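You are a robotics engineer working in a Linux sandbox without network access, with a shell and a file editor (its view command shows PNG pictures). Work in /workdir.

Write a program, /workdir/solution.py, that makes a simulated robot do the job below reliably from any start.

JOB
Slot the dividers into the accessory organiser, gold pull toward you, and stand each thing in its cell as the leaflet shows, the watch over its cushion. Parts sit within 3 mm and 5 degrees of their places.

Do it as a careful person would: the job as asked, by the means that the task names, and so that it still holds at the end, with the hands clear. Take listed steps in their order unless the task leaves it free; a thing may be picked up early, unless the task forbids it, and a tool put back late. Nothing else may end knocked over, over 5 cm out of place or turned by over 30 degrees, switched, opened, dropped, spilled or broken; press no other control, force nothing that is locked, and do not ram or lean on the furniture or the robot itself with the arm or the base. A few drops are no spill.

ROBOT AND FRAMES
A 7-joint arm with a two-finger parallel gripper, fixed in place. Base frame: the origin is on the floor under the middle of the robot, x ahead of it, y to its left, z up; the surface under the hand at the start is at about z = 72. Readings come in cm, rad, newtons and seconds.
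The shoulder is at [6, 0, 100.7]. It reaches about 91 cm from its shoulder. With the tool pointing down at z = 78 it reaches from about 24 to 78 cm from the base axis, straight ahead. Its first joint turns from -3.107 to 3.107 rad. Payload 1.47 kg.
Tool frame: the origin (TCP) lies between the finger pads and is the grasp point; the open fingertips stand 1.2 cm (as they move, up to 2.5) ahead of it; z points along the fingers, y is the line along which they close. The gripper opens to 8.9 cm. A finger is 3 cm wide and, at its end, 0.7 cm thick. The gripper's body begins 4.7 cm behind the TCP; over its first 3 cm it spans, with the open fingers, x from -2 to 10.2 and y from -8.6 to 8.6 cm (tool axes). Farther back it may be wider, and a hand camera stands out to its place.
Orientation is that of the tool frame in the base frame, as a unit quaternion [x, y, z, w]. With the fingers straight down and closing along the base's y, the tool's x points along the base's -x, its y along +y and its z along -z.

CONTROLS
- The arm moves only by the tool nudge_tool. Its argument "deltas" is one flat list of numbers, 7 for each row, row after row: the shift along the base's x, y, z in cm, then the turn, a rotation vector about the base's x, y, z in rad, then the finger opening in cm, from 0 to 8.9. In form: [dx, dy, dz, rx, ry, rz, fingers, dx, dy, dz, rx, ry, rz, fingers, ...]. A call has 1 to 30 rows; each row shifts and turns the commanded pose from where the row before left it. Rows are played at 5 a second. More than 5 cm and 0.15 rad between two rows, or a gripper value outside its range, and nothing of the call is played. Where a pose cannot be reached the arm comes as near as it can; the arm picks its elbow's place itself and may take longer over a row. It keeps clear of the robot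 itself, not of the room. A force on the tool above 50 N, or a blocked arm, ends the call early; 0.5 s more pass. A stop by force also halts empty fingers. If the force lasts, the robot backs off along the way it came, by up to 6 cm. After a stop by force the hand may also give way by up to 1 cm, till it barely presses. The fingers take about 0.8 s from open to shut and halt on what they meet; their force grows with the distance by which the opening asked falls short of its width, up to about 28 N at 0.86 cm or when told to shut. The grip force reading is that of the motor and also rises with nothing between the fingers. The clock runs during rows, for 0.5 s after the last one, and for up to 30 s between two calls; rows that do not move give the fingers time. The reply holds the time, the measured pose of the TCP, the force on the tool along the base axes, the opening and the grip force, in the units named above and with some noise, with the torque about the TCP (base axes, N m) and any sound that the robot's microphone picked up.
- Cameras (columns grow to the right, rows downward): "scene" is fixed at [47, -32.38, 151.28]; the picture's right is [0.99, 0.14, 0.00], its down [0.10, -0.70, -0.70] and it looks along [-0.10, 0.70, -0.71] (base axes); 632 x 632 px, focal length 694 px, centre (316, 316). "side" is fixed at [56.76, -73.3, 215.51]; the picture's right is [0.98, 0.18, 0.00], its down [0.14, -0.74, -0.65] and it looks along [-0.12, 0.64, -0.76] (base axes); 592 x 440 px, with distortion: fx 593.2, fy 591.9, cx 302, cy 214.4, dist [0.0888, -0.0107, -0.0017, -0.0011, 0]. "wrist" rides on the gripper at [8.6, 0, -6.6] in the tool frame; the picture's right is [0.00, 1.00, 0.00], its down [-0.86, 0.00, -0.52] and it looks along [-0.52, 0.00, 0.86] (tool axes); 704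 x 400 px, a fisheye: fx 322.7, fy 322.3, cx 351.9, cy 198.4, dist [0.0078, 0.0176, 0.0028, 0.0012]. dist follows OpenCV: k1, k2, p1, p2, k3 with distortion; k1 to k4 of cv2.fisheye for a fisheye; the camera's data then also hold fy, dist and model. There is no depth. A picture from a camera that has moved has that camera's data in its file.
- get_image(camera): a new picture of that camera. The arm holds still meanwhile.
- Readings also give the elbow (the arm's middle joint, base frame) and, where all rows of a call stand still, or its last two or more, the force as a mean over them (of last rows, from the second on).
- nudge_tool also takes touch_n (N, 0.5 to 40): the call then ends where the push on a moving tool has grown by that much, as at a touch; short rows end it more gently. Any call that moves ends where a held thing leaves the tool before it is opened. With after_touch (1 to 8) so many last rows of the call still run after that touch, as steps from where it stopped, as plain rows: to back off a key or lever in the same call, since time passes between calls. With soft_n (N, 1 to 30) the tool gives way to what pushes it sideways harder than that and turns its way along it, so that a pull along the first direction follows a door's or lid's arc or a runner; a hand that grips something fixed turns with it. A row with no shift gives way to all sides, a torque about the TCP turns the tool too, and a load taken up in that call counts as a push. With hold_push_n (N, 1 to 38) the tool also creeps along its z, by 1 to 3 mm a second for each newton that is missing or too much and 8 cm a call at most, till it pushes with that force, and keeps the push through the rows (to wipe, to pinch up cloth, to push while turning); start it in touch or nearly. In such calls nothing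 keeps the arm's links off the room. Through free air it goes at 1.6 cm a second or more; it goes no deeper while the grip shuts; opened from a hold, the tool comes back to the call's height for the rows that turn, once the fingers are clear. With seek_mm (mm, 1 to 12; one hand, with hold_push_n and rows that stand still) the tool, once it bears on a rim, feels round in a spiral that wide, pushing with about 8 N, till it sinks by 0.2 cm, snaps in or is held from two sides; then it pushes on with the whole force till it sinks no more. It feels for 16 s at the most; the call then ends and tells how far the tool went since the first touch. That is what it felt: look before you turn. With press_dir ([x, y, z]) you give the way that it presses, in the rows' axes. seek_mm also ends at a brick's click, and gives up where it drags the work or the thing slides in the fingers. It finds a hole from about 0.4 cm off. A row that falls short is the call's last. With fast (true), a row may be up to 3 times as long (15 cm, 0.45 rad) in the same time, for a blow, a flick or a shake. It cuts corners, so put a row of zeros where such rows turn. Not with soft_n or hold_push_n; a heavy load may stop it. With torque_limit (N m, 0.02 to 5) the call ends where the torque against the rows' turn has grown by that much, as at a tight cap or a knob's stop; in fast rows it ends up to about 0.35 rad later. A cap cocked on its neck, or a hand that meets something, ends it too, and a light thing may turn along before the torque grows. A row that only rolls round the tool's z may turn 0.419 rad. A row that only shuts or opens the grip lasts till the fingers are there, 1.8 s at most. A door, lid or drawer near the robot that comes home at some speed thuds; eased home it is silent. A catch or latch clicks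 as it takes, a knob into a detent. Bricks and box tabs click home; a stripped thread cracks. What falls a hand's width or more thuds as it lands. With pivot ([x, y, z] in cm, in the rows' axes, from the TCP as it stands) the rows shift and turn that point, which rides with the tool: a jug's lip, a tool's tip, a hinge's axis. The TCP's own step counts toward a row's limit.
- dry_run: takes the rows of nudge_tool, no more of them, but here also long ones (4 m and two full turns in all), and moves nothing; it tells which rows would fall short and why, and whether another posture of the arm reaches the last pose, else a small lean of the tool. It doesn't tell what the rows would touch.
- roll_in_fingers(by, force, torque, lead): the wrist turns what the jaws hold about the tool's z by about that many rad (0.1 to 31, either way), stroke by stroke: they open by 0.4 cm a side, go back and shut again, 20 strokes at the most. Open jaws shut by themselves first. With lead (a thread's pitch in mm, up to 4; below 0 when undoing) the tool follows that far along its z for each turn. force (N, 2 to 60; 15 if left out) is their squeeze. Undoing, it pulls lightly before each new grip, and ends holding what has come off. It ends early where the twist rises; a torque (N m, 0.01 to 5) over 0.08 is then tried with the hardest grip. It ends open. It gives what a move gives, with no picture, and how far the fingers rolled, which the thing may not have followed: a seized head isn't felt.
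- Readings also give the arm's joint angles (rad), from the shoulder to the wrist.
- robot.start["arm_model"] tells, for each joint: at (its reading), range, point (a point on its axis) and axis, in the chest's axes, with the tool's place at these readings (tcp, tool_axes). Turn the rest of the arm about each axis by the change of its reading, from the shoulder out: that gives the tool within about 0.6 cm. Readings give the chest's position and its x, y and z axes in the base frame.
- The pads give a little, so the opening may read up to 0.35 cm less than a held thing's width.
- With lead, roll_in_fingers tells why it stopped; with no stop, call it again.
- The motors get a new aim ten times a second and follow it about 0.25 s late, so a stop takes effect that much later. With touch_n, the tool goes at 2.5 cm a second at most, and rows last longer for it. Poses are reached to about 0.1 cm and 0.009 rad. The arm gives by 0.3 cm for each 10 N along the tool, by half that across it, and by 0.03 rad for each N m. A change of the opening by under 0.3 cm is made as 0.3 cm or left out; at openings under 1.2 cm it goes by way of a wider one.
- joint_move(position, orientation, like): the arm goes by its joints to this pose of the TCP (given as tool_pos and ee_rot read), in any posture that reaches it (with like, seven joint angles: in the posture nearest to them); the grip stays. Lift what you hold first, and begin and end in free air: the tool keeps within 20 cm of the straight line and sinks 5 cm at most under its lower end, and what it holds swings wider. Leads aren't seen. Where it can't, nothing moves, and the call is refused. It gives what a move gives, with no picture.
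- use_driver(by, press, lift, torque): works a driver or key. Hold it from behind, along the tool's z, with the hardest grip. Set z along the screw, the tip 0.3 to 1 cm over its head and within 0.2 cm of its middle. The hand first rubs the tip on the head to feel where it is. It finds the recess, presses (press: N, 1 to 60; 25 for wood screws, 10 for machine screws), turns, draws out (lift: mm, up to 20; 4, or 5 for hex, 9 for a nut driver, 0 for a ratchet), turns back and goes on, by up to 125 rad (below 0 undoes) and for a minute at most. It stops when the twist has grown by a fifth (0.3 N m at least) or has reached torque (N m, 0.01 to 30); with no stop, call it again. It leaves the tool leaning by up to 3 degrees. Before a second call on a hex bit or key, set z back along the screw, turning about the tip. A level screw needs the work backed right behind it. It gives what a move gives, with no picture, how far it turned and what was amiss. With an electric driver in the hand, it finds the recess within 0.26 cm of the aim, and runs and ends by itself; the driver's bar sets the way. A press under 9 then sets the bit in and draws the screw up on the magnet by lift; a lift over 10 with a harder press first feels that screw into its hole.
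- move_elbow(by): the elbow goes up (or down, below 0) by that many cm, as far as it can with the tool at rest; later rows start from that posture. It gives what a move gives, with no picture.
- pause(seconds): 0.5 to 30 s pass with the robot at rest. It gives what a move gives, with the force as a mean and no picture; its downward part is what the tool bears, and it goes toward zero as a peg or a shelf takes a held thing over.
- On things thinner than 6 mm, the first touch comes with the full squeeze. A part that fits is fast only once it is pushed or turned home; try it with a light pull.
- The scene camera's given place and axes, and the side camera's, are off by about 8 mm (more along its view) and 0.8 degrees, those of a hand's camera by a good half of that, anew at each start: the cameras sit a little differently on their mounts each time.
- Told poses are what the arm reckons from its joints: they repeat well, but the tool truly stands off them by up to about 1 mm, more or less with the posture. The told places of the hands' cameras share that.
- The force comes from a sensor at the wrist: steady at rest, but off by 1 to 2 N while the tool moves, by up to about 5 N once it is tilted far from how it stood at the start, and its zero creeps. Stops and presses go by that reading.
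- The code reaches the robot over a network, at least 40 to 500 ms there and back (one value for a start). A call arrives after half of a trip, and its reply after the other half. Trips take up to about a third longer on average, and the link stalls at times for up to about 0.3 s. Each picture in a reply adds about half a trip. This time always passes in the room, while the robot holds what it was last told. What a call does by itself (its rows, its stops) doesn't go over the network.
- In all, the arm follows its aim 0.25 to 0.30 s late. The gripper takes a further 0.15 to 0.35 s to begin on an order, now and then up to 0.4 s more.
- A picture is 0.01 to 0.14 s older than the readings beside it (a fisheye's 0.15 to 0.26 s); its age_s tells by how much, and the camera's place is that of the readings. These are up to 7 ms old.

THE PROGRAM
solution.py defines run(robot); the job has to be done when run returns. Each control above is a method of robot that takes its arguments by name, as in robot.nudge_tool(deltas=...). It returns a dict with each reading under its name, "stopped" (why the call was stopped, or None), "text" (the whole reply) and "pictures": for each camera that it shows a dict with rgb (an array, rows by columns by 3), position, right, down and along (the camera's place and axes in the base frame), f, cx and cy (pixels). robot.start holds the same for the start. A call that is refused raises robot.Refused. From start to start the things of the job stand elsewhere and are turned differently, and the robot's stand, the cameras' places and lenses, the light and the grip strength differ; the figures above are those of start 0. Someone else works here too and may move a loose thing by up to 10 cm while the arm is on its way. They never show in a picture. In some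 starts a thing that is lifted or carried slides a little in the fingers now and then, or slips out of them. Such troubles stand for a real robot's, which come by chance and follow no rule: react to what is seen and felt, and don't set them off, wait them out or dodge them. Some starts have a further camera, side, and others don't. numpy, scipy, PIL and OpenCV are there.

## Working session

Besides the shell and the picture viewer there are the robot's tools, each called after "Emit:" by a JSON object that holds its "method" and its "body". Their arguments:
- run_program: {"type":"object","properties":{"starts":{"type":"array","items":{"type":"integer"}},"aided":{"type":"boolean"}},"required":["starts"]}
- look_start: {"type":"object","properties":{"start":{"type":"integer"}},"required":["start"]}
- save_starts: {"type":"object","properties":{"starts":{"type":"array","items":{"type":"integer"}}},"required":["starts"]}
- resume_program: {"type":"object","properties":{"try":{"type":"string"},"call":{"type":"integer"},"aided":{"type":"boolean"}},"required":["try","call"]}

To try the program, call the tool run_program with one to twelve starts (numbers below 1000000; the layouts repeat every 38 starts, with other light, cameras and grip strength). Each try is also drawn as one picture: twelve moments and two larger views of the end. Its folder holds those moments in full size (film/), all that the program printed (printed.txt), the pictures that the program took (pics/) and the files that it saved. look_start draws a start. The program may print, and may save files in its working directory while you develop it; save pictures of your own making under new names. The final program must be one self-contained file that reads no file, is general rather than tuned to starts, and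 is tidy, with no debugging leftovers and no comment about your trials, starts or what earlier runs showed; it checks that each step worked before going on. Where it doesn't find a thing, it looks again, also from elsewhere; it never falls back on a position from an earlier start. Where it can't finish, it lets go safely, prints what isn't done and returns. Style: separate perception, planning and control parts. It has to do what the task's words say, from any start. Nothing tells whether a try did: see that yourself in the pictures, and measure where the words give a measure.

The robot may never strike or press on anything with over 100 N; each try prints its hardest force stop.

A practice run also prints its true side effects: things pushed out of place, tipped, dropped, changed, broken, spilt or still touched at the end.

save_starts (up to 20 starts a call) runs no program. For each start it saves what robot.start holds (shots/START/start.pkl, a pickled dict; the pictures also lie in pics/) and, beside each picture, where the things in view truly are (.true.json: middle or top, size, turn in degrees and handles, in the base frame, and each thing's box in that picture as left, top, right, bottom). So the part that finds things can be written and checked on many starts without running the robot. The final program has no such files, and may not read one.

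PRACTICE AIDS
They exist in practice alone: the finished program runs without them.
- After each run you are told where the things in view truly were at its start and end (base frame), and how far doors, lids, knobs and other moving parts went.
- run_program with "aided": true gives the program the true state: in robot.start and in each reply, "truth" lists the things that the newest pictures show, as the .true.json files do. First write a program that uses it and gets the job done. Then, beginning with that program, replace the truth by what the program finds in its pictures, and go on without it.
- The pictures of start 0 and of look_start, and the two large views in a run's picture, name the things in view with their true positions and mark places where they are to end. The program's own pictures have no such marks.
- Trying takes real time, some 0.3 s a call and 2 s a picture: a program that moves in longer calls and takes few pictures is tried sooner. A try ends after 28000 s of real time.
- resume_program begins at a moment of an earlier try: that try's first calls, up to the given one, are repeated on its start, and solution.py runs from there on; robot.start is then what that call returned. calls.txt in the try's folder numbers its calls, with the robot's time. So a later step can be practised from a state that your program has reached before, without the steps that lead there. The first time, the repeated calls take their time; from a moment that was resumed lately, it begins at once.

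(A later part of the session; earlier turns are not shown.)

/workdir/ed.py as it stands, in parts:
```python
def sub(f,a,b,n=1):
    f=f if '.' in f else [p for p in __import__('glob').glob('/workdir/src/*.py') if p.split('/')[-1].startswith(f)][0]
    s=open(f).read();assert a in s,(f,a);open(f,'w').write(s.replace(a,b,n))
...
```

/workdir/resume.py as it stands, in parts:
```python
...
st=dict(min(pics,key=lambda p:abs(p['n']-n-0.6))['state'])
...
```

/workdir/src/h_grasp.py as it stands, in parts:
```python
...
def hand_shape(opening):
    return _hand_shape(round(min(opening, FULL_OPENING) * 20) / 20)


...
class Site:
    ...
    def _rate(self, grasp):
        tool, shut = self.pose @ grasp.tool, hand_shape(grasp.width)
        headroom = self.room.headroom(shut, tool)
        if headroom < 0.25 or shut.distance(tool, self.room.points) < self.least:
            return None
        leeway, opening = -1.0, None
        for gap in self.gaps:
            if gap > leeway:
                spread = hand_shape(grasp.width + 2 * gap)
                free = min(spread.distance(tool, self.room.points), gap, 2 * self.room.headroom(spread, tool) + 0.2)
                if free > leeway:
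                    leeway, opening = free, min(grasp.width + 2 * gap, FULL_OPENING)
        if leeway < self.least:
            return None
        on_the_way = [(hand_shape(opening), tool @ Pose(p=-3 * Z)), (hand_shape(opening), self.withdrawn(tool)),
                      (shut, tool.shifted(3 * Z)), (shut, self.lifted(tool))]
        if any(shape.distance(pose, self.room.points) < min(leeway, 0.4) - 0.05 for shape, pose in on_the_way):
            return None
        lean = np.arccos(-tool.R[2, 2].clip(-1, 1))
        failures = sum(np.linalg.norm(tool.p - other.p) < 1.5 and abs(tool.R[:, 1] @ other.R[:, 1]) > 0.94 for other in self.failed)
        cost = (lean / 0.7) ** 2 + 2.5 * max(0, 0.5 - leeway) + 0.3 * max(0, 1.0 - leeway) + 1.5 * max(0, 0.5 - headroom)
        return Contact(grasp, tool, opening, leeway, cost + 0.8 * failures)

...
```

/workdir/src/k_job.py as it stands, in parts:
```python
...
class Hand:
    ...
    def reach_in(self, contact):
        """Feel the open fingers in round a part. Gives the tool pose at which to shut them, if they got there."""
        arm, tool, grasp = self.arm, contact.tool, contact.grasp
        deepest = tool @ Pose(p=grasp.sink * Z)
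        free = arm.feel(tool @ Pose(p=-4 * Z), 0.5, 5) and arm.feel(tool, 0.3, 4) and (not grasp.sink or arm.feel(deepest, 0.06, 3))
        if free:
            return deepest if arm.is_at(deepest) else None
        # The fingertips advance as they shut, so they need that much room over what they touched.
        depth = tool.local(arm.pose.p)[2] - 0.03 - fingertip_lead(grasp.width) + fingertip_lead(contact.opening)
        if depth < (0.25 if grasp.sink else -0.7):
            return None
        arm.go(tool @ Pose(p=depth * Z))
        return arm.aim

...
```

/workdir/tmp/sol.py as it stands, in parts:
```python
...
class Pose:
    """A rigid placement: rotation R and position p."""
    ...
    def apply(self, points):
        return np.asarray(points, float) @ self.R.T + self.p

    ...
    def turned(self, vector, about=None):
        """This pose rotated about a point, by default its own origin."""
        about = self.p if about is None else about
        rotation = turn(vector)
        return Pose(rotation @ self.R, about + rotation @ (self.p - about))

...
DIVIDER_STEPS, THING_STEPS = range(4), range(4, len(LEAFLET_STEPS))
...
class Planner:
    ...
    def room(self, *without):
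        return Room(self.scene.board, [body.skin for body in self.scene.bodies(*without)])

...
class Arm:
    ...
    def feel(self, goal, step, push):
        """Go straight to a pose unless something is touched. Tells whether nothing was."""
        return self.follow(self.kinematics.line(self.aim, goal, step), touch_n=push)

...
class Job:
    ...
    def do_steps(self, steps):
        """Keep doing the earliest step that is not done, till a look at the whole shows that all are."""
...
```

```bash
cd /workdir && cat src/d_fit.py dbg.py e3.py resume.py lg.sh
```

```text
@dataclass(eq=False)
class Body:
    """A kind of part at a pose."""
    kind: Kind
    pose: Pose
    score: float = 0.0
    seen: float = 0.0  # how many whole outlines the score rests on

    @property
    def middle(self):
        return self.pose.apply(self.kind.middle)

    @property
    def skin(self):
        return self.pose.apply(self.kind.skin)

    def hides(self, eye, points, grow=0.1):
        hidden = np.zeros(len(points), bool)
        sight = unit(points - eye)
        offset = self.middle - eye
        near = np.linalg.norm(np.cross(sight, offset), axis=1) < self.kind.reach + grow
        if near.any():
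            local_eye, local = self.pose.local(eye), self.pose.local(points[near])
            hidden[near] = np.any([s.crossed(local_eye, local, grow) for s in self.kind.solids], 0)
        return hidden


def outline(kind, eye, spacing):
    """The visible edges of a kind from an eye in its own frame.

    Gives points, tangents, each point's solid (-1 on a mark), whether it is a ridge, and a weight.
    The tangents of a solid's edge run so that tangent x line of sight points out of it.
    """
    rows = []
    for index, solid in enumerate(kind.solids):
        sight = unit(solid.points - eye)
        ahead = unit(unit(sight).mean(0))
        right = unit(np.cross(X if abs(ahead[0]) < 0.7 else Y, ahead))
        flat = sight @ np.stack([right, np.cross(ahead, right)], 1) / np.maximum(sight @ ahead, 0.05)[:, None]
        ring = cv2.convexHull(flat.astype(np.float32), returnPoints=False).ravel()
        lengths = np.linalg.norm(np.roll(sight[ring], -1, 0) - sight[ring], axis=1) + 1e-9
        points, tangents = resample(solid.points[ring], int(np.clip(lengths.sum() / spacing, 12, 160)), lengths)
        keep = np.ones(len(points), bool)
        beside = points + 0.06 * unit(np.cross(tangents, points - eye))
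        beyond = eye + 3 * (beside - eye)
        for other in kind.solids:
            if other is not solid:
                keep &= ~(other.crossed(eye, beyond) if other.material == solid.material
                          else other.crossed(eye, beside))
        rows.append(np.column_stack([points, tangents, np.tile([index, 0, 1], (len(points), 1))])[keep])
    if kind.bore and not 0 <= eye[2] <= kind.height:
        for z in (0, kind.height):
            ring = circle(kind.bore, z)[::-1 if eye[2] < 0 else 1]
            points, tangents = resample(ring, int(np.clip(2 * np.pi * kind.bore / np.linalg.norm(eye) / spacing, 12, 120)))
            through = eye + (points - eye) * (kind.height - z - eye[2]) / (z - eye[2])
            keep = np.linalg.norm(through[:, :2], axis=1) < kind.bore
            rows.append(np.column_stack([points, tangents, np.tile([0, 0, 1], (len(points), 1))])[keep])
    for mark in kind.marks:
        length = np.linalg.norm(np.roll(mark.path, -1, 0) - mark.path, axis=1).sum()
        count = int(np.clip(length / np.linalg.norm(mark.path[0] - eye) / spacing, 8, 120))
        points, tangents = resample(mark.path, count)
        front = points + 0.3 * unit(eye - points)
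        keep = ~np.any([s.crossed(eye, front, -0.02) for s in kind.solids], 0)
        if not mark.ridge:
            across = 0.12 * unit(np.cross(tangents, points - eye))
            for side in (-1, 1):
                keep &= np.any([s.crossed(eye, eye + 3 * (points + side * across - eye)) for s in kind.solids], 0)
        rows.append(np.column_stack([points, tangents, np.tile([-1, mark.ridge, mark.weight], (count, 1))])[keep])
    table = np.vstack(rows)
    return table[:, :3], table[:, 3:6], table[:, 6].astype(int), table[:, 7] > 0, table[:, 8]


class EdgeScan:
    """How well the pictures support each edge point of a body, at a row of sideways offsets."""

    CONTRAST = np.array([1.0, 1.6, 1.6], np.float32)

    def __init__(self, body, views, blockers, step, span, spacing):
        self.step, self.span = step, span
        self.seen = 0.0
        scans = [s for s in (self._scan(body, v, blockers, spacing) for v in views) if s is not None]
        self.count = sum(len(s[0]) for s in scans)
        if scans:
            self.support, self.sharp, self.motion, self.weight, marked = (np.concatenate(c) for c in zip(*scans))
            # Marks often do not show, so they can add to a score but hardly take from it.
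            self.chance, self.whole = 0.15 * self.weight[marked].sum(), self.weight @ np.where(marked, 0.3, 1.0)

    def _scan(self, body, view, blockers, spacing):
        pose, kind = body.pose, body.kind
        if unit(body.middle - view.eye) @ view.camera.R[:, 2] < 0.2 and kind.reach < 10:
            return None
        points, tangents, solid, ridge, weight = outline(kind, pose.local(view.eye), spacing / view.focal[0])
        points, tangents = pose.apply(points), tangents @ pose.R.T
        pixels = view.project(points)
        keep = view.sees(pixels)
        for blocker in blockers:
            if keep.any():
                keep[keep] = ~blocker.hides(view.eye, points[keep] + 0.35 * unit(view.eye - points[keep]))
        if keep.sum() < 3:
            return None
        self.seen += keep.mean()
        points, tangents, solid, ridge, weight, pixels = (a[keep] for a in (points, tangents, solid, ridge, weight, pixels))
        slope = (view.project(points[:, None] + 0.01 * np.eye(3)) - pixels[:, None]) / 0.01
        along = unit(np.einsum('ni,nij->nj', tangents, slope))
        normal = np.stack([along[:, 1], -along[:, 0]], 1)
        push = np.einsum('nij,nj->ni', slope, normal)
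        motion = np.hstack([push, np.cross(points - body.middle, push)]) / self.step

        offsets = np.arange(-self.span - 3, self.span + 4) * self.step
        line = pixels[:, None] + offsets[:, None] * normal[:, None]
        image = view.colours(max(0.7, 0.5 * self.step))
        colour = sum(view.sample(image, line + k * along[:, None]) for k in (-1.3, 0, 1.3)) / 3

        def at(values, shift):
            return values[:, 3 + shift:values.shape[1] - 3 + shift]
        shade = colour * self.CONTRAST
        jump = np.linalg.norm(at(shade, 1) - at(shade, -1), axis=2)
        inner, outer = at(shade, 0) - at(shade, -2), at(shade, 0) - at(shade, 2)
        streak = np.sqrt(np.maximum((inner * outer).sum(2), 0))
        sharp = np.where(ridge[:, None], streak, jump)
        around = ndimage.uniform_filter1d(sharp, 7, axis=1)
        support = np.clip(sharp - 0.5 * around, 0, None)
        support = support / (support + 0.06)
        for index in np.unique(solid[solid >= 0]):
            rows = solid == index
            if kind.solids[index].material:
                like = view.sample(view.likeness(kind.solids[index].material), line[rows])
                inside, outside = (at(like, -2) + at(like, -3)) / 2, (at(like, 2) + at(like, 3)) / 2
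                support[rows] = support[rows] * (0.25 + 0.75 * inside) * (1 - 0.4 * outside) + 0.35 * (inside - outside)
        return support, sharp, motion, weight, solid < 0

    def score(self, moves):
        """Mean support after each of several small moves (shift, turn about the middle)."""
        index = np.clip(np.rint(moves @ self.motion.T).astype(int) + self.span, 0, 2 * self.span)
        return (self.support[np.arange(self.count), index] @ self.weight - self.chance) / self.whole

    def search(self, freedom, random):
        """The best supported move, by narrowing random search. Columns of freedom are its spreads."""
        mean, spread = np.zeros(freedom.shape[1]), np.eye(freedom.shape[1])
        for count in (700, 300, 200, 150):
            tries = mean + random.standard_normal((count, len(mean))) @ spread
            tries[0] = mean
            elite = tries[np.argsort(0.004 * (tries ** 2).sum(1) - self.score(tries @ freedom.T))[:count // 25 + 2]]
            mean = (elite.mean(0) + elite[0]) / 2
            spread = np.linalg.cholesky(np.cov(elite.T) + 0.03 * spread.T @ spread).T
        return freedom @ elite[0]

    def polish(self, freedom):
        """The move that puts the edge points on the nearest crests, by robust least squares."""
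        rows, motion = np.arange(self.count), self.motion @ freedom
        crest = (self.sharp >= np.roll(self.sharp, 1, 1)) & (self.sharp >= np.roll(self.sharp, -1, 1))
        crest[:, [0, -1]] = False
        nearness = np.exp(-0.5 * (np.arange(-self.span, self.span + 1) / 2.0) ** 2)
        merit = np.maximum(self.support, 0) * crest * nearness
        k = np.clip(merit.argmax(1), 1, 2 * self.span - 1)
        before, peak, after = (self.sharp[rows, k + d] for d in (-1, 0, 1))
        offset = k - self.span + np.clip(0.5 * (after - before) / (2 * peak - before - after + 1e-6), -0.5, 0.5)
        trust = self.weight * np.maximum(self.support[rows, k], 0) ** 2 * crest[rows, k]
        move = np.zeros(freedom.shape[1])
        for scale in (1.5, 1.0, 0.7, 0.6):
            w = trust / (1 + ((offset - motion @ move) / scale) ** 2)
            move = np.linalg.solve(motion.T @ (motion * w[:, None]) + np.eye(len(move)), motion.T @ (w * offset))
        return freedom @ move


def freedom_of(body, shift, lift, tilt, spin):
    """Spreads of a body's pose: level shift, height, tilt and turn about its own axis."""
    R = body.pose.R
    spin = spin if body.kind.symmetry else 0
    columns = [np.r_[s * a, 0, 0, 0] for s, a in ((shift, X), (shift, Y), (lift, Z)) if s]
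    columns += [np.r_[0, 0, 0, s * a] for s, a in zip((tilt, tilt, spin), R.T) if s]
    return np.stack(columns, 1)


def fit_body(body, views, freedom, blockers=(), searches=(2.0, 1.0), polishes=3, spacing=5.0):
    """Move a body till its edges lie on those in the pictures; its score tells how well they do."""
    random = np.random.default_rng(0)
    body = Body(body.kind, body.pose)

    def moved(move):
        return Body(body.kind, body.pose.turned(move[3:], body.middle).shifted(move[:3]))
    for k, step in enumerate(searches):
        scan = EdgeScan(body, views, blockers, step, 14, 1.5 * spacing)
        if scan.count < 12:
            return body
        body = moved(scan.search(freedom * 0.5 ** k, random))
    for k in range(polishes + 1):
        scan = EdgeScan(body, views, blockers, 1.0, 4, spacing)
        if scan.count < 12:
            return body
        if k < polishes:
            body = moved(scan.polish(freedom))
    body.score, body.seen = float(scan.score(np.zeros((1, 6)))[0]), scan.seen
    return body
import pickle, sys, time, traceback
class Spy:
    def __init__(s, robot):
        s.r=robot; s.start=robot.start; s.Refused=robot.Refused; s.log=[]; s.n=0; s.job=None; s.truth={}; s.t=0
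    def where(s):
        f=sys._getframe(2); out=[]
        while f and f.f_code.co_name not in ('run','<module>'):
            out.append(f.f_code.co_name); f=f.f_back
        return '/'.join(n for n in out[::-1] if n not in ('follow','picture','<listcomp>','work','do_steps','keep_trying','move','view','carry_out','experiment','take2'))
    def dropping(s,L):
        k=s.job.scene.parts.index(L.body)
        if k in s.todrop: s.todrop.remove(k); return True
    def state(s):
        j=s.job; S=j.scene; P=lambda b: b and (b.pose.R,b.pose.p,b.score)
        return dict(mount=S.mount_error,balance=S.balance,board=P(S.board),leaflet=P(S.leaflet),tray=P(S.tray),parts=[P(b) for b in S.parts],holders=[P(b) for b in S.holders],
                    divided=S.divided,tumbled=set(S.tumbled),sight=j.hand.sight_error.copy(),load=(l:=j.hand.load) and (S.parts.index(l.body) if l.body in S.parts else -1,l.held.R,l.held.p))
    def __getattr__(s,name):
        def call(**kw):
            w=s.where(); L=s.job and s.job.hand.load
            if DROP and name=='nudge_tool' and L and w in ('place/travel','travel') and s.dropping(L):
                d=np.reshape(kw['deltas'],(-1,7)).copy(); k=int(s.rng.integers(0,max(1,len(d)-3))); asked=d[0,6]; d=d[:k+4]; d[k:,6]=min(L.width+1.5,8.9)
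                s.out(f'    # INJECT {L.body.kind.name} row {k} of {len(kw["deltas"])//7}'); print(f'<drop {L.body.kind.name} {s.n}>',end=' ')
                s.r.nudge_tool(deltas=d.ravel().tolist()); s.n+=1; r=dict(s.r.nudge_tool(deltas=[0,0,0,0,0,0,asked]),stopped='the held thing left the tool')
            else: r=getattr(s.r,name)(**kw)
            s.n+=1; e=dict(n=s.n,name=name,where=w,kw=kw,r={k:v for k,v in r.items() if k!='pictures'})
            if name=='get_image':
                e['cam']={k:v for k,v in r['pictures'][kw['camera']].items() if k!='rgb'}; e['state']=s.state(); e['width']=s.job.arm.opening
            elif 'tool_pos' in r:
                s.t=r['time']
                f=lambda v,n=2:' '.join(f'{x:.{n}f}' for x in v)
                s.out(f"{s.n} {r['time']:.0f}s {w} rows {len(kw.get('deltas',[]))//7} p {f(r['tool_pos'])} F {f(r['contact_force'],1)} M {f(r['moment'])} w {r['width']:.2f} g {r['finger_force']:.0f} {(r['stopped'] or '').replace('stopped in row','STOP').split(';')[0].replace(': the force on the tool changed by as much as was asked','')}")
            s.log.append(e); return r
        return call
    def out(s,t): s.lines=getattr(s,'lines',[]) if 'lines' in s.__dict__ else []; s.lines.append(t)
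    def save(s):
        pickle.dump(dict(log=s.log,start=s.start,state=s.state()),open('log.pkl','wb')); open('log.txt','w').write('\n'.join(s.lines)+'\n')
def trace(spy,cls,name,show):
    old=getattr(cls,name)
    def new(self,*a,**k):
        t0=time.process_time(); r=old(self,*a,**k)
        try: t=show(self,r,*a,**k)
        except Exception as e: t=f'trace error {e!r}'
        if t: spy.out(f'    # {name} {t} ({time.process_time()-t0:.1f}s)')
        return r
    new.__name__=name; setattr(cls,name,new)
RESUME=None
DROP=None
def restore(job,st):
    S=job.scene;B=lambda k,v:v and Body(k,Pose(v[0],v[1]),v[2])
    S.mount_error,S.balance=st['mount'],st['balance'];S.board=B(BOARD,st['board']);S.leaflet=B(LEAFLET_STAND,st['leaflet']);S.tray=B(TRAY,st['tray'])
    S.holders=[B(HOLDERS,v) for v in st['holders']];S.parts=[B(k,v) for (k,_),v in zip(LEAFLET_STEPS,st['parts'])]
    job.arm.asked=st['asked'];S.divided=st.get('divided',False);S.tumbled=st.get('tumbled',set());job.hand.sight_error=st.get('sight',np.zeros(3))
    if st['load']:
        body=S.parts[st['load'][0]] if st['load'][0]>=0 else S.tray;held=Pose(*st['load'][1:]);g=Grasp(held.inv(),job.arm.opening)
        job.hand.load=Load(body,held,job.arm.opening,job.planner.mover(body).source,body.pose@g.tool,g.width+2)
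    job.eyes.survey=lambda *a:None
def run(robot):
    spy=Spy(robot); spy.lines=[]
    if RESUME:
        import base64; st=pickle.loads(base64.b64decode(RESUME)); spy.start={**st['start'],**robot.start}; spy.start.update({k:st['start'][k] for k in ('arm_model','chest axes','chest position')}); spy.n=st['n']
    job=spy.job=Job(spy); S=job.scene
    if RESUME: restore(job,st)
    spy.rng=np.random.default_rng(int(abs(robot.start['tool_pos'][0]*977+robot.start['joint angles'][3]*1e5+sum(p['rgb'][::9,::9].sum() for p in robot.start['pictures'].values()))))
    spy.todrop=list(DROP(spy.rng)) if DROP else []
    take=Hand.take
    def take2(self,*a): take(self,*a); self.view()
    Hand.take=take2
    r2=lambda v:np.round(np.asarray(v,float),2).tolist()
    trace(spy,Scene,'refit',lambda s,r,b,*a,**k:f'{b.kind.name} {r} score {b.score:.2f} mid {r2(b.middle)} yaw {b.pose.yaw/DEG:.1f} tilt {b.pose.tilt/DEG:.1f}')
    trace(spy,Scene,'in_place',lambda s,r,k,*a:(r or S.tray and S.parts[k] and S.in_organiser(S.parts[k])) and sys._getframe(2).f_code.co_name=='place' and f'{k} {r} off {r2(s.goal(k).local(s.parts[k].middle)-s.parts[k].kind.middle)} angle {s.misfit(k)[2]/DEG:.1f}')
    trace(spy,Scene,'search',lambda s,r,*a,**k:' '.join(f'{b.score:.2f}' if b else 'LOST' for b in [s.tray]+s.parts))
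    trace(spy,Scene,'lose',lambda s,r,b,**k:b.kind.name)
    trace(spy,Hand,'learn_aim',lambda s,r,b:s.sight_error.any() and S.in_organiser(b) and f'{r2(s.sight_error)}')
    trace(spy,Scene,'calibrate',lambda s,r,*a:f'{r} {np.round(s.mount_error,3)} board {s.board.score:.2f} {r2(s.board.pose.p)}')
    for nm in ('transfer','touch_up'): trace(spy,Planner,nm,lambda s,m,*a,**k:m and f'{m.body.kind.name} final {m.final} cost {m.cost:.1f} grasp {r2(m.take.grasp.tool.p)} '+' '.join(f'[lee {c.leeway:.2f} open {c.opening:.2f} lean {np.arccos(-c.tool.R[2,2]*0.999999)/DEG:.0f} p {r2(c.tool.p)}]' for c in (m.take,m.put)))
    old=Trouble.__init__
    def init(self,*a): old(self,*a); spy.out(f'    # TROUBLE {a}'); print(f'[{spy.n}]',end=' ')
    Trouble.__init__=init
    try: experiment(job,spy) if 'experiment' in globals() else job.run()
    except Exception: print(traceback.format_exc()[-900:])
    finally: spy.save(); print('calls',spy.n,'time',round(spy.t),'cpu',round(time.process_time()))
def experiment(job,spy):
    job.eyes.survey(job.start['pictures']); job.keep_trying('tray',job.face_organiser)
    print('dividers',job.do_steps(DIVIDER_STEPS))
"""resume.py RUN N [experiment.py]: build solution.py to go on from call N of a run"""
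import sys,pickle,base64,build
run,n=sys.argv[1],int(sys.argv[2])
D=pickle.load(open(f'runs/{run}/log.pkl','rb'))
e=[e for e in D['log'] if e['n']==n][0];assert e['name']!='get_image'
pics=[p for p in D['log'] if 'state' in p]
st=dict(min(pics,key=lambda p:abs(p['n']-n-0.6))['state'])
st['asked']=[x for x in D['log'] if x['n']<=n and 'deltas' in x['kw']][-1]['kw']['deltas'][-1]
st['start']={k:v for k,v in D['start'].items() if k not in('pictures','truth','text')};st['n']=n
t=build.text()+'\n'+open('dbg.py').read().replace('RESUME=None',f'RESUME={base64.b64encode(pickle.dumps(st))!r}')
if len(sys.argv)>3: t+='\n'+open(sys.argv[3]).read()
open('solution.py','w').write(t);print(e['where'],'load',st['load'] and st['load'][0])
#!/bin/bash
# lg.sh RUN lo hi [pattern]
awk -v lo=$2 -v hi=$3 '/^[0-9]/{n=$1} n>=lo&&n<=hi' runs/$1/log.txt | grep -vE "tidy_posture|search/look|look_all_over" | grep -E "${4:-.}" | sed 's/place\///; s/ rows / r/' | cut -c1-${W:-170}
```

```bash
cd /workdir && cat ed.py && cat > tmp/ed1.py <<'EOF'
import sys; sys.path.insert(0,'/workdir')
from ed import sub
sub('src/h_grasp.py', '''        tool, shut = self.pose @ grasp.tool, hand_shape(grasp.width)
        headroom = self.room.headroom(shut, tool)
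''', '''        tool, shut = self.pose @ grasp.tool, hand_shape(grasp.width)
        slope = tool.R[2, 1] if grasp.sink else 0.0
        if abs(slope) < 0.1:  # to grip a flat part, both fingertips have to come down to the ground together
            tool, slope = tool.turned(slope * np.cross(Z, tool.R[:, 1]), tool.apply(2.5 * Z)), 0.0
        headroom = self.room.headroom(shut, tool)
''')
sub('src/h_grasp.py', '''cost + 0.8 * failures)''', '''cost + 8 * abs(slope) + 0.8 * failures)''')
sub('src/k_job.py', '''        deepest = tool @ Pose(p=grasp.sink * Z)
        free = arm.feel(tool @ Pose(p=-4 * Z), 0.5, 5) and arm.feel(tool, 0.3, 4) and (not grasp.sink or arm.feel(deepest, 0.06, 3))
        if free:
''', '''        high, near, deepest = (tool @ Pose(p=depth * Z) for depth in (-4, -0.4 * grasp.sink, grasp.sink))
        if arm.feel(high, 0.5, 5) and arm.feel(near, 0.3, 4) and (not grasp.sink or arm.feel(deepest, 0.06, 3)):
''')
sub('src/k_job.py', '''depth < (0.25 if grasp.sink else -0.7)''', '''depth < (-0.1 if grasp.sink else -0.7)''')
EOF
python3 tmp/ed1.py; ./lg.sh 019_start2 470 530
```

```text
def sub(f,a,b,n=1):
    f=f if '.' in f else [p for p in __import__('glob').glob('/workdir/src/*.py') if p.split('/')[-1].startswith(f)][0]
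    s=open(f).read();assert a in s,(f,a);open(f,'w').write(s.replace(a,b,n))
def between(f,a,b,new):
    f=f if '.' in f else [p for p in __import__('glob').glob('/workdir/src/*.py') if p.split('/')[-1].startswith(f)][0]
    s=open(f).read();i=s.index(a);j=s.index(b,i+1) if b else len(s);open(f,'w').write(s[:i]+new+s[j:])
    # search 0.97 1.11 1.11 1.03 1.12 1.06 0.88 1.21 0.89 1.00 0.96 1.04 0.85 1.09 0.72 (9.5s)
482 942s measure/look/travel r14 p 6.57 61.27 86.18 F 0.0 -0.5 -0.1 M 0.05 0.00 -0.01 w 8.88 g 0 
484 944s measure/look/travel r7 p 1.57 46.54 83.45 F -0.4 -0.9 0.1 M 0.08 -0.08 0.02 w 8.88 g 0 
    # refit short divider True score 1.19 mid [8.73, 55.45, 73.83] yaw 122.3 tilt 117.3 (0.1s)
    # transfer short divider final False cost 4.6 grasp [2.67, -2.8, 1.5] [lee 0.44 open 4.20 lean 27 p [6.22, 57.0, 76.32]] [lee 0.70 open 5.20 lean 0 p [19.77, 44.64, 8
486 959s take/travel r17 p 3.19 55.10 83.27 F -0.8 -0.9 0.0 M 0.07 -0.11 -0.01 w 8.88 g 0 
488 961s take/grip r1 p 3.19 55.11 83.26 F -0.7 -0.8 0.1 M 0.06 -0.10 -0.01 w 4.23 g 0 
489 963s take/reach_in/feel r8 p 4.67 56.08 79.88 F -0.7 -0.8 0.4 M 0.05 -0.08 0.00 w 4.23 g 0 
490 967s take/reach_in/feel r14 p 6.22 57.06 76.40 F -0.9 -1.0 0.3 M 0.08 -0.10 0.01 w 4.23 g 0 
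491 969s take/reach_in/feel r17 p 6.34 57.08 76.20 F -0.6 -1.1 0.8 M 0.07 -0.08 0.02 w 4.23 g 0 STOP 9
492 971s take/let_go/go r6 p 5.14 56.35 78.78 F -0.5 -0.6 0.1 M 0.04 -0.05 0.00 w 4.23 g 0 
493 973s take/let_go/go r3 p 3.21 55.06 83.24 F -0.4 -0.7 0.3 M 0.06 -0.04 0.01 w 4.23 g 0 
    # TROUBLE ('the fingers met something',)
494 974s come_clear/go r2 p 3.21 55.10 84.81 F -0.7 -0.6 0.3 M 0.02 -0.08 -0.01 w 4.23 g 0 
495 977s measure/measure_tray/look/travel r13 p 26.06 52.90 91.37 F -0.2 -0.2 -0.1 M 0.03 -0.02 -0.01 w 8.88 g 0 
497 980s measure/measure_tray/look/travel r7 p 38.78 40.12 91.42 F -0.1 -0.2 0.0 M 0.01 0.00 0.00 w 8.88 g 0 
499 982s measure/measure_tray/look/travel r6 p 25.07 39.06 91.74 F -0.2 -0.5 0.1 M 0.05 -0.02 -0.02 w 8.88 g 0 
    # refit organiser True score 0.97 mid [29.33, 43.41, 75.02] yaw -45.1 tilt 0.0 (0.2s)
501 985s measure/look/travel r9 p 6.72 61.21 86.16 F 0.0 -0.3 0.0 M 0.05 0.00 -0.01 w 8.88 g 0 
503 988s measure/look/travel r7 p 1.62 46.34 83.35 F -0.5 -0.7 0.3 M 0.05 -0.05 0.03 w 8.88 g 0 
    # refit short divider True score 1.19 mid [8.72, 55.49, 73.78] yaw 122.4 tilt 116.8 (0.1s)
    # transfer short divider final False cost 4.7 grasp [-0.0, -2.8, 1.5] [lee 0.25 open 4.20 lean 27 p [7.65, 54.81, 76.28]] [lee 0.70 open 5.20 lean 0 p [19.76, 41.97, 
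505 1001s take/travel r17 p 4.76 52.84 83.30 F -0.6 -0.7 0.2 M 0.04 -0.06 -0.01 w 8.88 g 0 
507 1004s take/grip r1 p 4.76 52.84 83.30 F -0.6 -0.7 0.3 M 0.04 -0.05 -0.01 w 4.17 g 0 
508 1006s take/reach_in/feel r8 p 6.13 53.79 79.87 F -0.5 -1.0 0.2 M 0.08 -0.06 0.01 w 4.17 g 0 
509 1009s take/reach_in/feel r14 p 7.72 54.85 76.28 F -0.8 -0.7 0.3 M 0.03 -0.07 -0.02 w 4.17 g 0 
510 1011s take/reach_in/feel r17 p 7.73 54.82 76.18 F -0.7 -0.8 0.3 M 0.06 -0.08 0.00 w 4.17 g 0 STOP 4
511 1013s take/let_go/go r6 p 6.61 54.09 78.87 F -0.7 -0.7 -0.1 M 0.05 -0.10 -0.01 w 4.17 g 0 
512 1014s take/let_go/go r3 p 4.67 52.90 83.34 F -0.7 -0.9 0.4 M 0.07 -0.08 -0.01 w 4.17 g 0 
    # TROUBLE ('the fingers met something',)
513 1015s come_clear/go r2 p 4.74 52.86 84.80 F -1.0 -0.7 0.2 M 0.05 -0.13 -0.03 w 4.17 g 0 
514 1019s measure/measure_tray/look/travel r13 p 26.03 52.81 91.41 F -0.2 -0.4 -0.3 M 0.03 -0.03 -0.01 w 8.85 g 0 
516 1021s measure/measure_tray/look/travel r7 p 38.75 40.13 91.40 F -0.2 -0.4 -0.2 M 0.03 -0.03 -0.01 w 8.85 g 0 
518 1024s measure/measure_tray/look/travel r6 p 24.98 39.03 91.71 F -0.3 -0.4 0.2 M 0.03 -0.05 -0.02 w 8.85 g 0 
    # refit organiser True score 0.96 mid [29.33, 43.42, 75.0] yaw -45.1 tilt 0.0 (0.2s)
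520 1027s measure/look/travel r9 p 6.66 61.27 86.08 F -0.2 -0.2 0.1 M 0.02 -0.03 -0.01 w 8.85 g 0 
524 1032s measure/look/travel r7 p 1.51 46.44 83.34 F -0.4 -0.8 0.2 M 0.06 -0.07 0.02 w 8.85 g 0 
    # refit short divider True score 1.20 mid [8.73, 55.46, 73.82] yaw 122.5 tilt 117.4 (0.1s)
    # transfer short divider final False cost 5.1 grasp [-5.33, -2.8, 1.5] [lee 0.41 open 4.20 lean 27 p [10.5, 50.27, 76.31]] [lee 0.80 open 5.20 lean 0 p [19.75, 36.65,
526 1045s take/travel r17 p 7.53 48.22 83.26 F -0.7 -0.9 0.3 M 0.07 -0.08 0.00 w 8.85 g 0 
528 1048s take/grip r1 p 7.52 48.23 83.27 F -0.7 -0.7 0.4 M 0.04 -0.07 -0.01 w 4.20 g 0 
529 1050s take/reach_in/feel r8 p 9.00 49.29 79.83 F -0.7 -0.6 0.4 M 0.01 -0.07 -0.02 w 4.20 g 0 
530 1054s take/reach_in/feel r14 p 10.44 50.31 76.31 F -0.6 -0.8 0.3 M 0.06 -0.05 0.00 w 4.20 g 0 
```

```bash
cd /workdir && python3 - <<'EOF'
from ed import sub
sub('dbg.py',"            s.n+=1; e=dict(n=s.n","            if s.n-s.n0>CAP: raise SystemError('call cap')\n            s.n+=1; e=dict(n=s.n")
sub('dbg.py',"s.truth={}; s.t=0","s.truth={}; s.t=0; s.n0=0")
sub('dbg.py',"spy.n=st['n']\n","spy.n=spy.n0=st['n']\n")
sub('dbg.py',"DROP=None\n","DROP=None\nCAP=1300\n")
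EOF
cat build.py; cat > e4.py <<'EOF'
CAP=200
def experiment(job,spy):
    print('dividers',job.do_steps(DIVIDER_STEPS))
EOF
python3 resume.py 019_start2 484 e4.py; ls runs | tail -5; grep -n "^48[345] " runs/019_start2/calls.txt | cut -c1-150
```

```text
import glob,sys
def text(extra=(),skip=()):
    s=''.join(open(f).read() for f in sorted(glob.glob('/workdir/src/*.py')) if not any(k in f for k in skip))
    return s+''.join('\n\n'+open(f).read() for f in extra)
if __name__=='__main__':
    t=text([a for a in sys.argv[1:] if a.endswith('.py')])
    for a in sys.argv[1:]:
        if a.startswith('DROP='): t=t.replace('DROP=None','DROP=lambda r:'+a[5:])
    compile(t,'s','exec');open('/workdir/solution.py','w').write(t)
place/measure/look/travel load None
018_start12
018_start2
018_start3
019_start12
019_start2
483:483 942.1 s get_image
484:484 944.4 s nudge_tool
485:485 944.6 s get_image
```

Emit:
{"method": "resume_program", "body": {"try": "019_start2", "call": 484, "aided": true}}

```text
start 2: the program ran to its end; ended at 1412 s after 202 calls; force stops 0; side effects: none; picture: runs/020_start2/film.png
truly, at the start (base frame, cm): accessory organiser middle [28.9, 43.0, 75.0], turned -45.0 degrees; long divider middle [1.7, 55.5, 74.4], turned -45.0 degrees; short divider middle [6.3, 60.1, 74.4], turned -45.0 degrees; long divider middle [10.9, 64.7, 74.4], turned -45.0 degrees; short divider middle [15.5, 69.3, 74.4], turned -45.0 degrees; coiled tan belt middle [47.9, 17.5, 74.9], turned 150.0 degrees; amber scent bottle middle [59.3, 30.5, 76.5], turned -55.0 degrees; coiled navy belt middle [51.8, 34.9, 74.9], turned 113.0 degrees; red nail varnish middle [32.6, 12.4, 75.6], turned -133.0 degrees; watch cushion middle [39.2, 31.4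, 75.9], turned -36.0 degrees; white nail varnish middle [65.5, 25.5, 76.5], turned -90.0 degrees; purple ring case middle [64.1, 16.7, 75.2], turned 162.0 degrees; green balm pot middle [56.6, 19.6, 75.2], turned 71.0 degrees; teal ring case middle [66.6, 40.1, 74.3], turned -83.0 degrees; gold bangle watch middle [44.5, 3.4, 73.8], turned 94.0 degrees; blue felt board middle [28.6, 42.8, 73.0], turned -45.0 degrees
truly, at the end (base frame, cm): accessory organiser middle [28.9, 43.1, 75.0], turned -45.0 degrees; long divider middle [31.5, 45.7, 75.7], turned -45.0 degrees; short divider middle [8.1, 55.2, 73.1], turned -57.0 degrees; long divider middle [27.2, 41.3, 75.7], turned -45.0 degrees; short divider middle [26.9, 46.0, 75.7], turned -135.0 degrees; coiled tan belt middle [47.9, 17.5, 74.9], turned 150.0 degrees; amber scent bottle middle [59.3, 30.5, 76.5], turned -55.0 degrees; coiled navy belt middle [51.8, 34.9, 74.9], turned 113.0 degrees; red nail varnish middle [32.6, 12.4, 75.6], turned -133.0 degrees; watch cushion middle [39.2, 31.4, 75.9], turned -36.0 degrees; white nail varnish middle [65.5, 25.5, 76.5], turned -90.0 degrees; purple ring case middle [64.1, 16.7, 75.2], turned 162.0 degrees; green balm pot middle [56.6, 19.6, 75.2], turned 71.0 degrees; teal ring case middle [66.6, 40.1, 74.3], turned -83.0 degrees; gold bangle watch middle [44.5, 3.4, 73.8], turned 94.0 degrees; blue felt board middle [28.6, 42.8, 73.0], turned -45.0 degrees
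[499] short divider: the grip is wrong
[521] short divider: the grip is wrong
[543] short divider: the grip is wrong
[565] short divider: the grip is wrong
[584] short divider: the fingers met something
[608] short divider: the grip is wrong
[630] short divider: the grip is wrong
[652] short divider: the grip is wrong
[676] short divider: the grip is wrong
                        ~~~~~~~~~~~~~~~~~^^^^^^
  File "solution.py", line 1957, in measure
    views = self.look(self.planner.close_views(scene.tray if inside and part.kind.plate else part))
  File "solution.py", line 1909, in look
    self.hand.travel(pose, FULL_OPENING)
    ~~~~~~~~~~~~~~~~^^^^^^^^^^^^^^^^^^^^
  File "solution.py", line 2015, in travel
    self.move(self.planner.route(arm.aim, goal, max(arm.asked, arm.opening), load), 2)
    ~~~~~~~~~^^^^^^^^^^^^^^^^^^^^^^^^^^^^^^^^^^^^^^^^^^^^^^^^^^^^^^^^^^^^^^^^^^^^^^^^^
  File "solution.py", line 2001, in move
    free = self.arm.follow(poses, rest)
  File "solution.py", line 1847, in follow
    reading = self.robot.nudge_tool(deltas=np.ravel(rows).tolist(), **options)
  File "solution.py", line 2274, in call
    if s.n-s.n0>CAP: raise SystemError('call cap')
                     ^^^^^^^^^^^^^^^^^^^^^^^^^^^^^
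SystemError: call cap

calls 685 time 1409 cpu 125
```

```bash
cd /workdir && W=200 ./lg.sh 020_start2 484 700 "transfer|reach_in|take/grip|TROUBLE|refit short" | head -90
```

```text
    # refit short divider True score 1.20 mid [8.74, 55.48, 73.79] yaw 122.5 tilt 117.7 (0.5s)
    # transfer short divider final False cost 9.0 grasp [-5.33, -2.8, 1.5] [lee 0.35 open 3.70 lean 28 p [10.5, 50.28, 76.28]] [lee 0.80 open 5.20 lean 0 p [19.76, 36.64, 80.19]] (9.7s)
491 966s take/grip r1 p 7.29 48.34 83.24 F -0.8 -0.9 0.3 M 0.08 -0.09 0.00 w 3.72 g 0 
492 968s take/reach_in/feel r8 p 8.89 49.26 79.75 F -0.8 -0.8 0.3 M 0.05 -0.09 0.00 w 3.72 g 0 
493 972s take/reach_in/feel r12 p 10.37 50.26 76.69 F -0.7 -0.8 0.2 M 0.06 -0.09 0.00 w 3.72 g 0 
494 975s take/reach_in/feel r24 p 10.54 50.33 76.13 F -0.5 -0.8 0.7 M 0.03 -0.06 0.00 w 3.72 g 0 STOP 13
495 976s take/reach_in/go r1 p 10.56 50.24 76.24 F -0.2 -0.9 0.2 M 0.05 -0.02 0.02 w 3.72 g 0 
496 978s take/grip r1 p 10.56 50.29 76.24 F -0.5 -0.8 0.1 M 0.05 -0.06 0.01 w 2.04 g 0 
    # TROUBLE ('the grip is wrong',)
    # refit short divider True score 1.20 mid [8.73, 55.46, 73.8] yaw 122.5 tilt 117.9 (0.1s)
    # transfer short divider final False cost 8.6 grasp [-0.0, -2.8, 1.5] [lee 0.22 open 3.70 lean 28 p [7.62, 54.76, 76.28]] [lee 0.70 open 5.20 lean 0 p [19.77, 41.98, 80.17]] (8.8s)
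513 1013s take/grip r1 p 4.54 52.83 83.35 F -0.8 -0.9 0.2 M 0.08 -0.10 0.00 w 3.72 g 0 
514 1015s take/reach_in/feel r8 p 6.10 53.79 79.80 F -0.8 -0.7 0.4 M 0.05 -0.09 -0.01 w 3.72 g 0 
515 1018s take/reach_in/feel r12 p 7.52 54.59 76.67 F -0.7 -0.8 0.3 M 0.06 -0.08 -0.01 w 3.72 g 0 
516 1022s take/reach_in/feel r24 p 7.74 54.80 76.15 F -0.6 -0.7 0.5 M 0.07 -0.09 -0.01 w 3.67 g 0 STOP 15
517 1023s take/reach_in/go r1 p 7.64 54.77 76.13 F -0.8 -1.0 0.2 M 0.08 -0.09 0.00 w 3.72 g 0 
518 1024s take/grip r1 p 7.63 54.77 76.24 F -0.8 -0.8 0.2 M 0.05 -0.09 -0.01 w 1.99 g 0 
    # TROUBLE ('the grip is wrong',)
    # refit short divider True score 1.19 mid [8.71, 55.47, 73.76] yaw 122.6 tilt 117.1 (0.1s)
    # transfer short divider final False cost 8.9 grasp [-8.0, -2.5, 1.06] [lee 0.77 open 5.20 lean 17 p [12.37, 48.32, 76.2]] [lee 0.52 open 4.20 lean 10 p [20.16, 33.98, 79.87]] (9.3s)
535 1060s take/grip r1 p 10.46 47.20 83.42 F -0.7 -0.7 0.2 M 0.06 -0.09 -0.01 w 5.21 g 0 
536 1063s take/reach_in/feel r7 p 11.44 47.64 80.04 F -0.5 -0.3 0.1 M 0.02 -0.06 -0.01 w 5.21 g 0 
537 1066s take/reach_in/feel r13 p 12.31 48.26 76.54 F -0.5 -0.4 0.5 M 0.02 -0.03 -0.01 w 5.21 g 0 
538 1069s take/reach_in/feel r24 p 12.40 48.27 75.94 F -0.7 -0.6 0.7 M 0.04 -0.08 -0.01 w 5.21 g 0 STOP 13
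539 1070s take/reach_in/go r1 p 12.41 48.38 76.25 F -0.6 -0.2 0.1 M -0.01 -0.09 -0.03 w 5.21 g 0 
540 1072s take/grip r1 p 12.41 48.38 76.30 F -0.5 0.4 1.3 M 0.04 -0.08 -0.01 w 1.99 g 0 
    # TROUBLE ('the grip is wrong',)
    # refit short divider True score 1.20 mid [8.26, 55.24, 73.68] yaw 123.0 tilt 111.7 (0.1s)
    # transfer short divider final False cost 7.1 grasp [2.67, -2.8, 1.5] [lee 0.60 open 4.20 lean 22 p [5.93, 56.92, 76.29]] [lee 0.70 open 5.20 lean 0 p [19.79, 44.63, 80.19]] (14.2s)
557 1113s take/grip r1 p 3.57 55.41 83.28 F -0.3 -0.7 0.1 M 0.06 -0.01 0.01 w 4.17 g 0 
558 1115s take/reach_in/feel r8 p 4.76 56.23 80.03 F -0.3 -0.5 0.1 M 0.03 -0.03 0.00 w 4.17 g 0 
559 1118s take/reach_in/feel r12 p 5.82 56.94 76.62 F -0.5 -0.4 0.0 M 0.03 -0.07 -0.01 w 4.17 g 0 
560 1122s take/reach_in/feel r24 p 6.09 57.06 76.06 F -0.8 -0.6 0.6 M 0.01 -0.11 -0.03 w 4.17 g 0 STOP 17
561 1123s take/reach_in/go r1 p 5.97 56.92 76.16 F -0.7 -0.6 -0.1 M 0.05 -0.09 -0.02 w 4.17 g 0 
562 1125s take/grip r1 p 5.97 56.91 76.16 F -0.7 -0.5 0.2 M 0.06 -0.11 -0.01 w 1.96 g 0 
    # TROUBLE ('the grip is wrong',)
    # refit short divider True score 1.19 mid [8.19, 55.19, 73.65] yaw 121.9 tilt 110.8 (0.1s)
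    # transfer short divider final False cost 7.3 grasp [5.33, -2.8, 1.5] [lee 0.61 open 5.20 lean 21 p [4.52, 59.19, 76.27]] [lee 0.77 open 5.20 lean 0 p [19.77, 47.32, 80.19]] (15.2s)
579 1166s take/grip r1 p 2.22 57.72 83.19 F -0.6 -0.3 0.1 M 0.00 -0.09 -0.01 w 5.15 g 0 
580 1168s take/reach_in/feel r7 p 3.33 58.42 80.02 F -0.5 -0.5 0.0 M 0.03 -0.07 0.01 w 5.15 g 0 
581 1172s take/reach_in/feel r13 p 4.36 59.04 76.63 F -0.5 -0.4 0.2 M 0.02 -0.06 0.00 w 5.15 g 0 
582 1176s take/reach_in/feel r24 p 4.56 59.16 76.10 F -0.5 -0.6 1.0 M -0.01 -0.05 -0.02 w 5.15 g 0 STOP 15
    # TROUBLE ('the fingers met something',)
    # refit short divider True score 1.20 mid [8.19, 55.19, 73.66] yaw 122.0 tilt 110.6 (0.1s)
    # transfer short divider final False cost 7.6 grasp [8.0, -2.8, 1.5] [lee 0.64 open 5.20 lean 21 p [3.12, 61.46, 76.28]] [lee 0.80 open 5.20 lean 0 p [19.76, 49.97, 80.17]] (14.4s)
600 1218s take/grip r1 p 0.89 60.00 83.34 F -0.3 -0.6 0.0 M 0.05 -0.04 0.01 w 5.15 g 0 
601 1220s take/reach_in/feel r8 p 1.97 60.78 80.02 F -0.5 -0.6 0.2 M 0.04 -0.05 0.00 w 5.15 g 0 
602 1223s take/reach_in/feel r12 p 3.02 61.33 76.66 F -0.2 -0.5 0.0 M 0.03 -0.03 0.00 w 5.15 g 0 
603 1227s take/reach_in/feel r24 p 3.27 61.47 76.09 F -0.5 -0.8 0.7 M 0.00 -0.05 -0.01 w 5.15 g 0 STOP 17
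604 1228s take/reach_in/go r1 p 3.06 61.43 76.29 F -0.6 -0.5 0.0 M 0.03 -0.08 -0.02 w 5.15 g 0 
605 1230s take/grip r1 p 3.05 61.42 76.27 F -0.6 -0.5 -0.1 M 0.04 -0.08 -0.01 w 1.96 g 0 
    # TROUBLE ('the grip is wrong',)
    # refit short divider True score 1.20 mid [8.19, 55.2, 73.67] yaw 122.0 tilt 110.3 (0.1s)
    # transfer short divider final False cost 7.6 grasp [2.67, -2.8, 1.5] [lee 0.70 open 5.20 lean 20 p [5.95, 56.95, 76.3]] [lee 0.70 open 5.20 lean 0 p [19.77, 44.63, 80.18]] (15.4s)
622 1272s take/grip r1 p 3.71 55.60 83.26 F -0.5 -0.6 0.0 M 0.05 -0.05 -0.02 w 5.15 g 0 
623 1274s take/reach_in/feel r7 p 4.84 56.21 80.00 F -0.4 -0.5 0.2 M 0.02 -0.04 -0.03 w 5.15 g 0 
624 1277s take/reach_in/feel r12 p 5.89 56.80 76.65 F -0.3 -0.5 -0.1 M 0.03 -0.03 -0.01 w 5.15 g 0 
625 1281s take/reach_in/feel r24 p 6.14 56.88 76.07 F -0.3 -0.6 0.5 M 0.02 -0.03 -0.01 w 5.15 g 0 STOP 17
626 1282s take/reach_in/go r1 p 5.91 56.94 76.25 F -0.4 -0.4 -0.2 M 0.03 -0.06 -0.02 w 5.15 g 0 
627 1284s take/grip r1 p 5.92 56.95 76.25 F -0.4 -0.4 -0.2 M 0.02 -0.06 -0.02 w 1.96 g 0 
    # TROUBLE ('the grip is wrong',)
    # refit short divider True score 1.20 mid [8.19, 55.19, 73.67] yaw 122.0 tilt 110.5 (0.1s)
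    # transfer short divider final False cost 8.0 grasp [5.33, -2.8, 1.5] [lee 0.68 open 5.20 lean 20 p [4.54, 59.2, 76.29]] [lee 0.77 open 5.20 lean 0 p [19.76, 47.3, 80.2]] (13.8s)
644 1324s take/grip r1 p 2.23 57.83 83.38 F -0.4 -1.0 0.0 M 0.09 -0.05 0.01 w 5.15 g 0 
645 1326s take/reach_in/feel r8 p 3.34 58.49 80.03 F -0.5 -0.6 0.1 M 0.03 -0.06 -0.01 w 5.15 g 0 
646 1329s take/reach_in/feel r12 p 4.33 59.07 76.69 F -0.3 -0.6 0.2 M 0.03 -0.01 0.00 w 5.15 g 0 
647 1334s take/reach_in/feel r24 p 4.67 59.16 76.07 F -0.7 -1.0 0.6 M 0.03 -0.08 0.00 w 5.15 g 0 STOP 18
648 1334s take/reach_in/go r1 p 4.43 59.23 76.28 F -0.7 -0.6 -0.1 M 0.04 -0.09 -0.01 w 5.15 g 0 
649 1336s take/grip r1 p 4.51 59.24 76.28 F -0.5 -0.6 0.0 M 0.04 -0.06 -0.01 w 1.96 g 0 
    # TROUBLE ('the grip is wrong',)
    # refit short divider True score 1.20 mid [8.19, 55.2, 73.68] yaw 122.0 tilt 110.6 (0.1s)
    # transfer short divider final False cost 8.0 grasp [-0.0, -2.8, 1.5] [lee 0.23 open 3.70 lean 21 p [7.36, 54.68, 76.3]] [lee 0.70 open 5.20 lean 0 p [19.76, 41.96, 80.19]] (14.1s)
668 1379s take/grip r1 p 5.12 53.31 83.38 F -0.3 -0.6 -0.3 M 0.03 -0.04 -0.02 w 3.67 g 0 
669 1382s take/reach_in/feel r8 p 6.16 53.92 80.08 F -0.5 -0.7 0.0 M 0.04 -0.06 -0.01 w 3.67 g 0 
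670 1385s take/reach_in/feel r13 p 7.17 54.61 76.69 F -0.6 -0.8 -0.3 M 0.07 -0.11 0.00 w 3.67 g 0 
671 1390s take/reach_in/feel r24 p 7.49 54.67 75.99 F -0.4 -0.8 0.3 M 0.05 -0.08 0.00 w 3.67 g 0 STOP 19
672 1390s take/reach_in/go r1 p 7.35 54.78 76.07 F -0.4 -1.0 -0.4 M 0.09 -0.07 0.01 w 3.67 g 0 
673 1392s take/grip r1 p 7.35 54.79 76.20 F -0.4 -0.4 2.0 M 0.09 -0.13 0.01 w 1.99 g 1 
    # TROUBLE ('the grip is wrong',)
```

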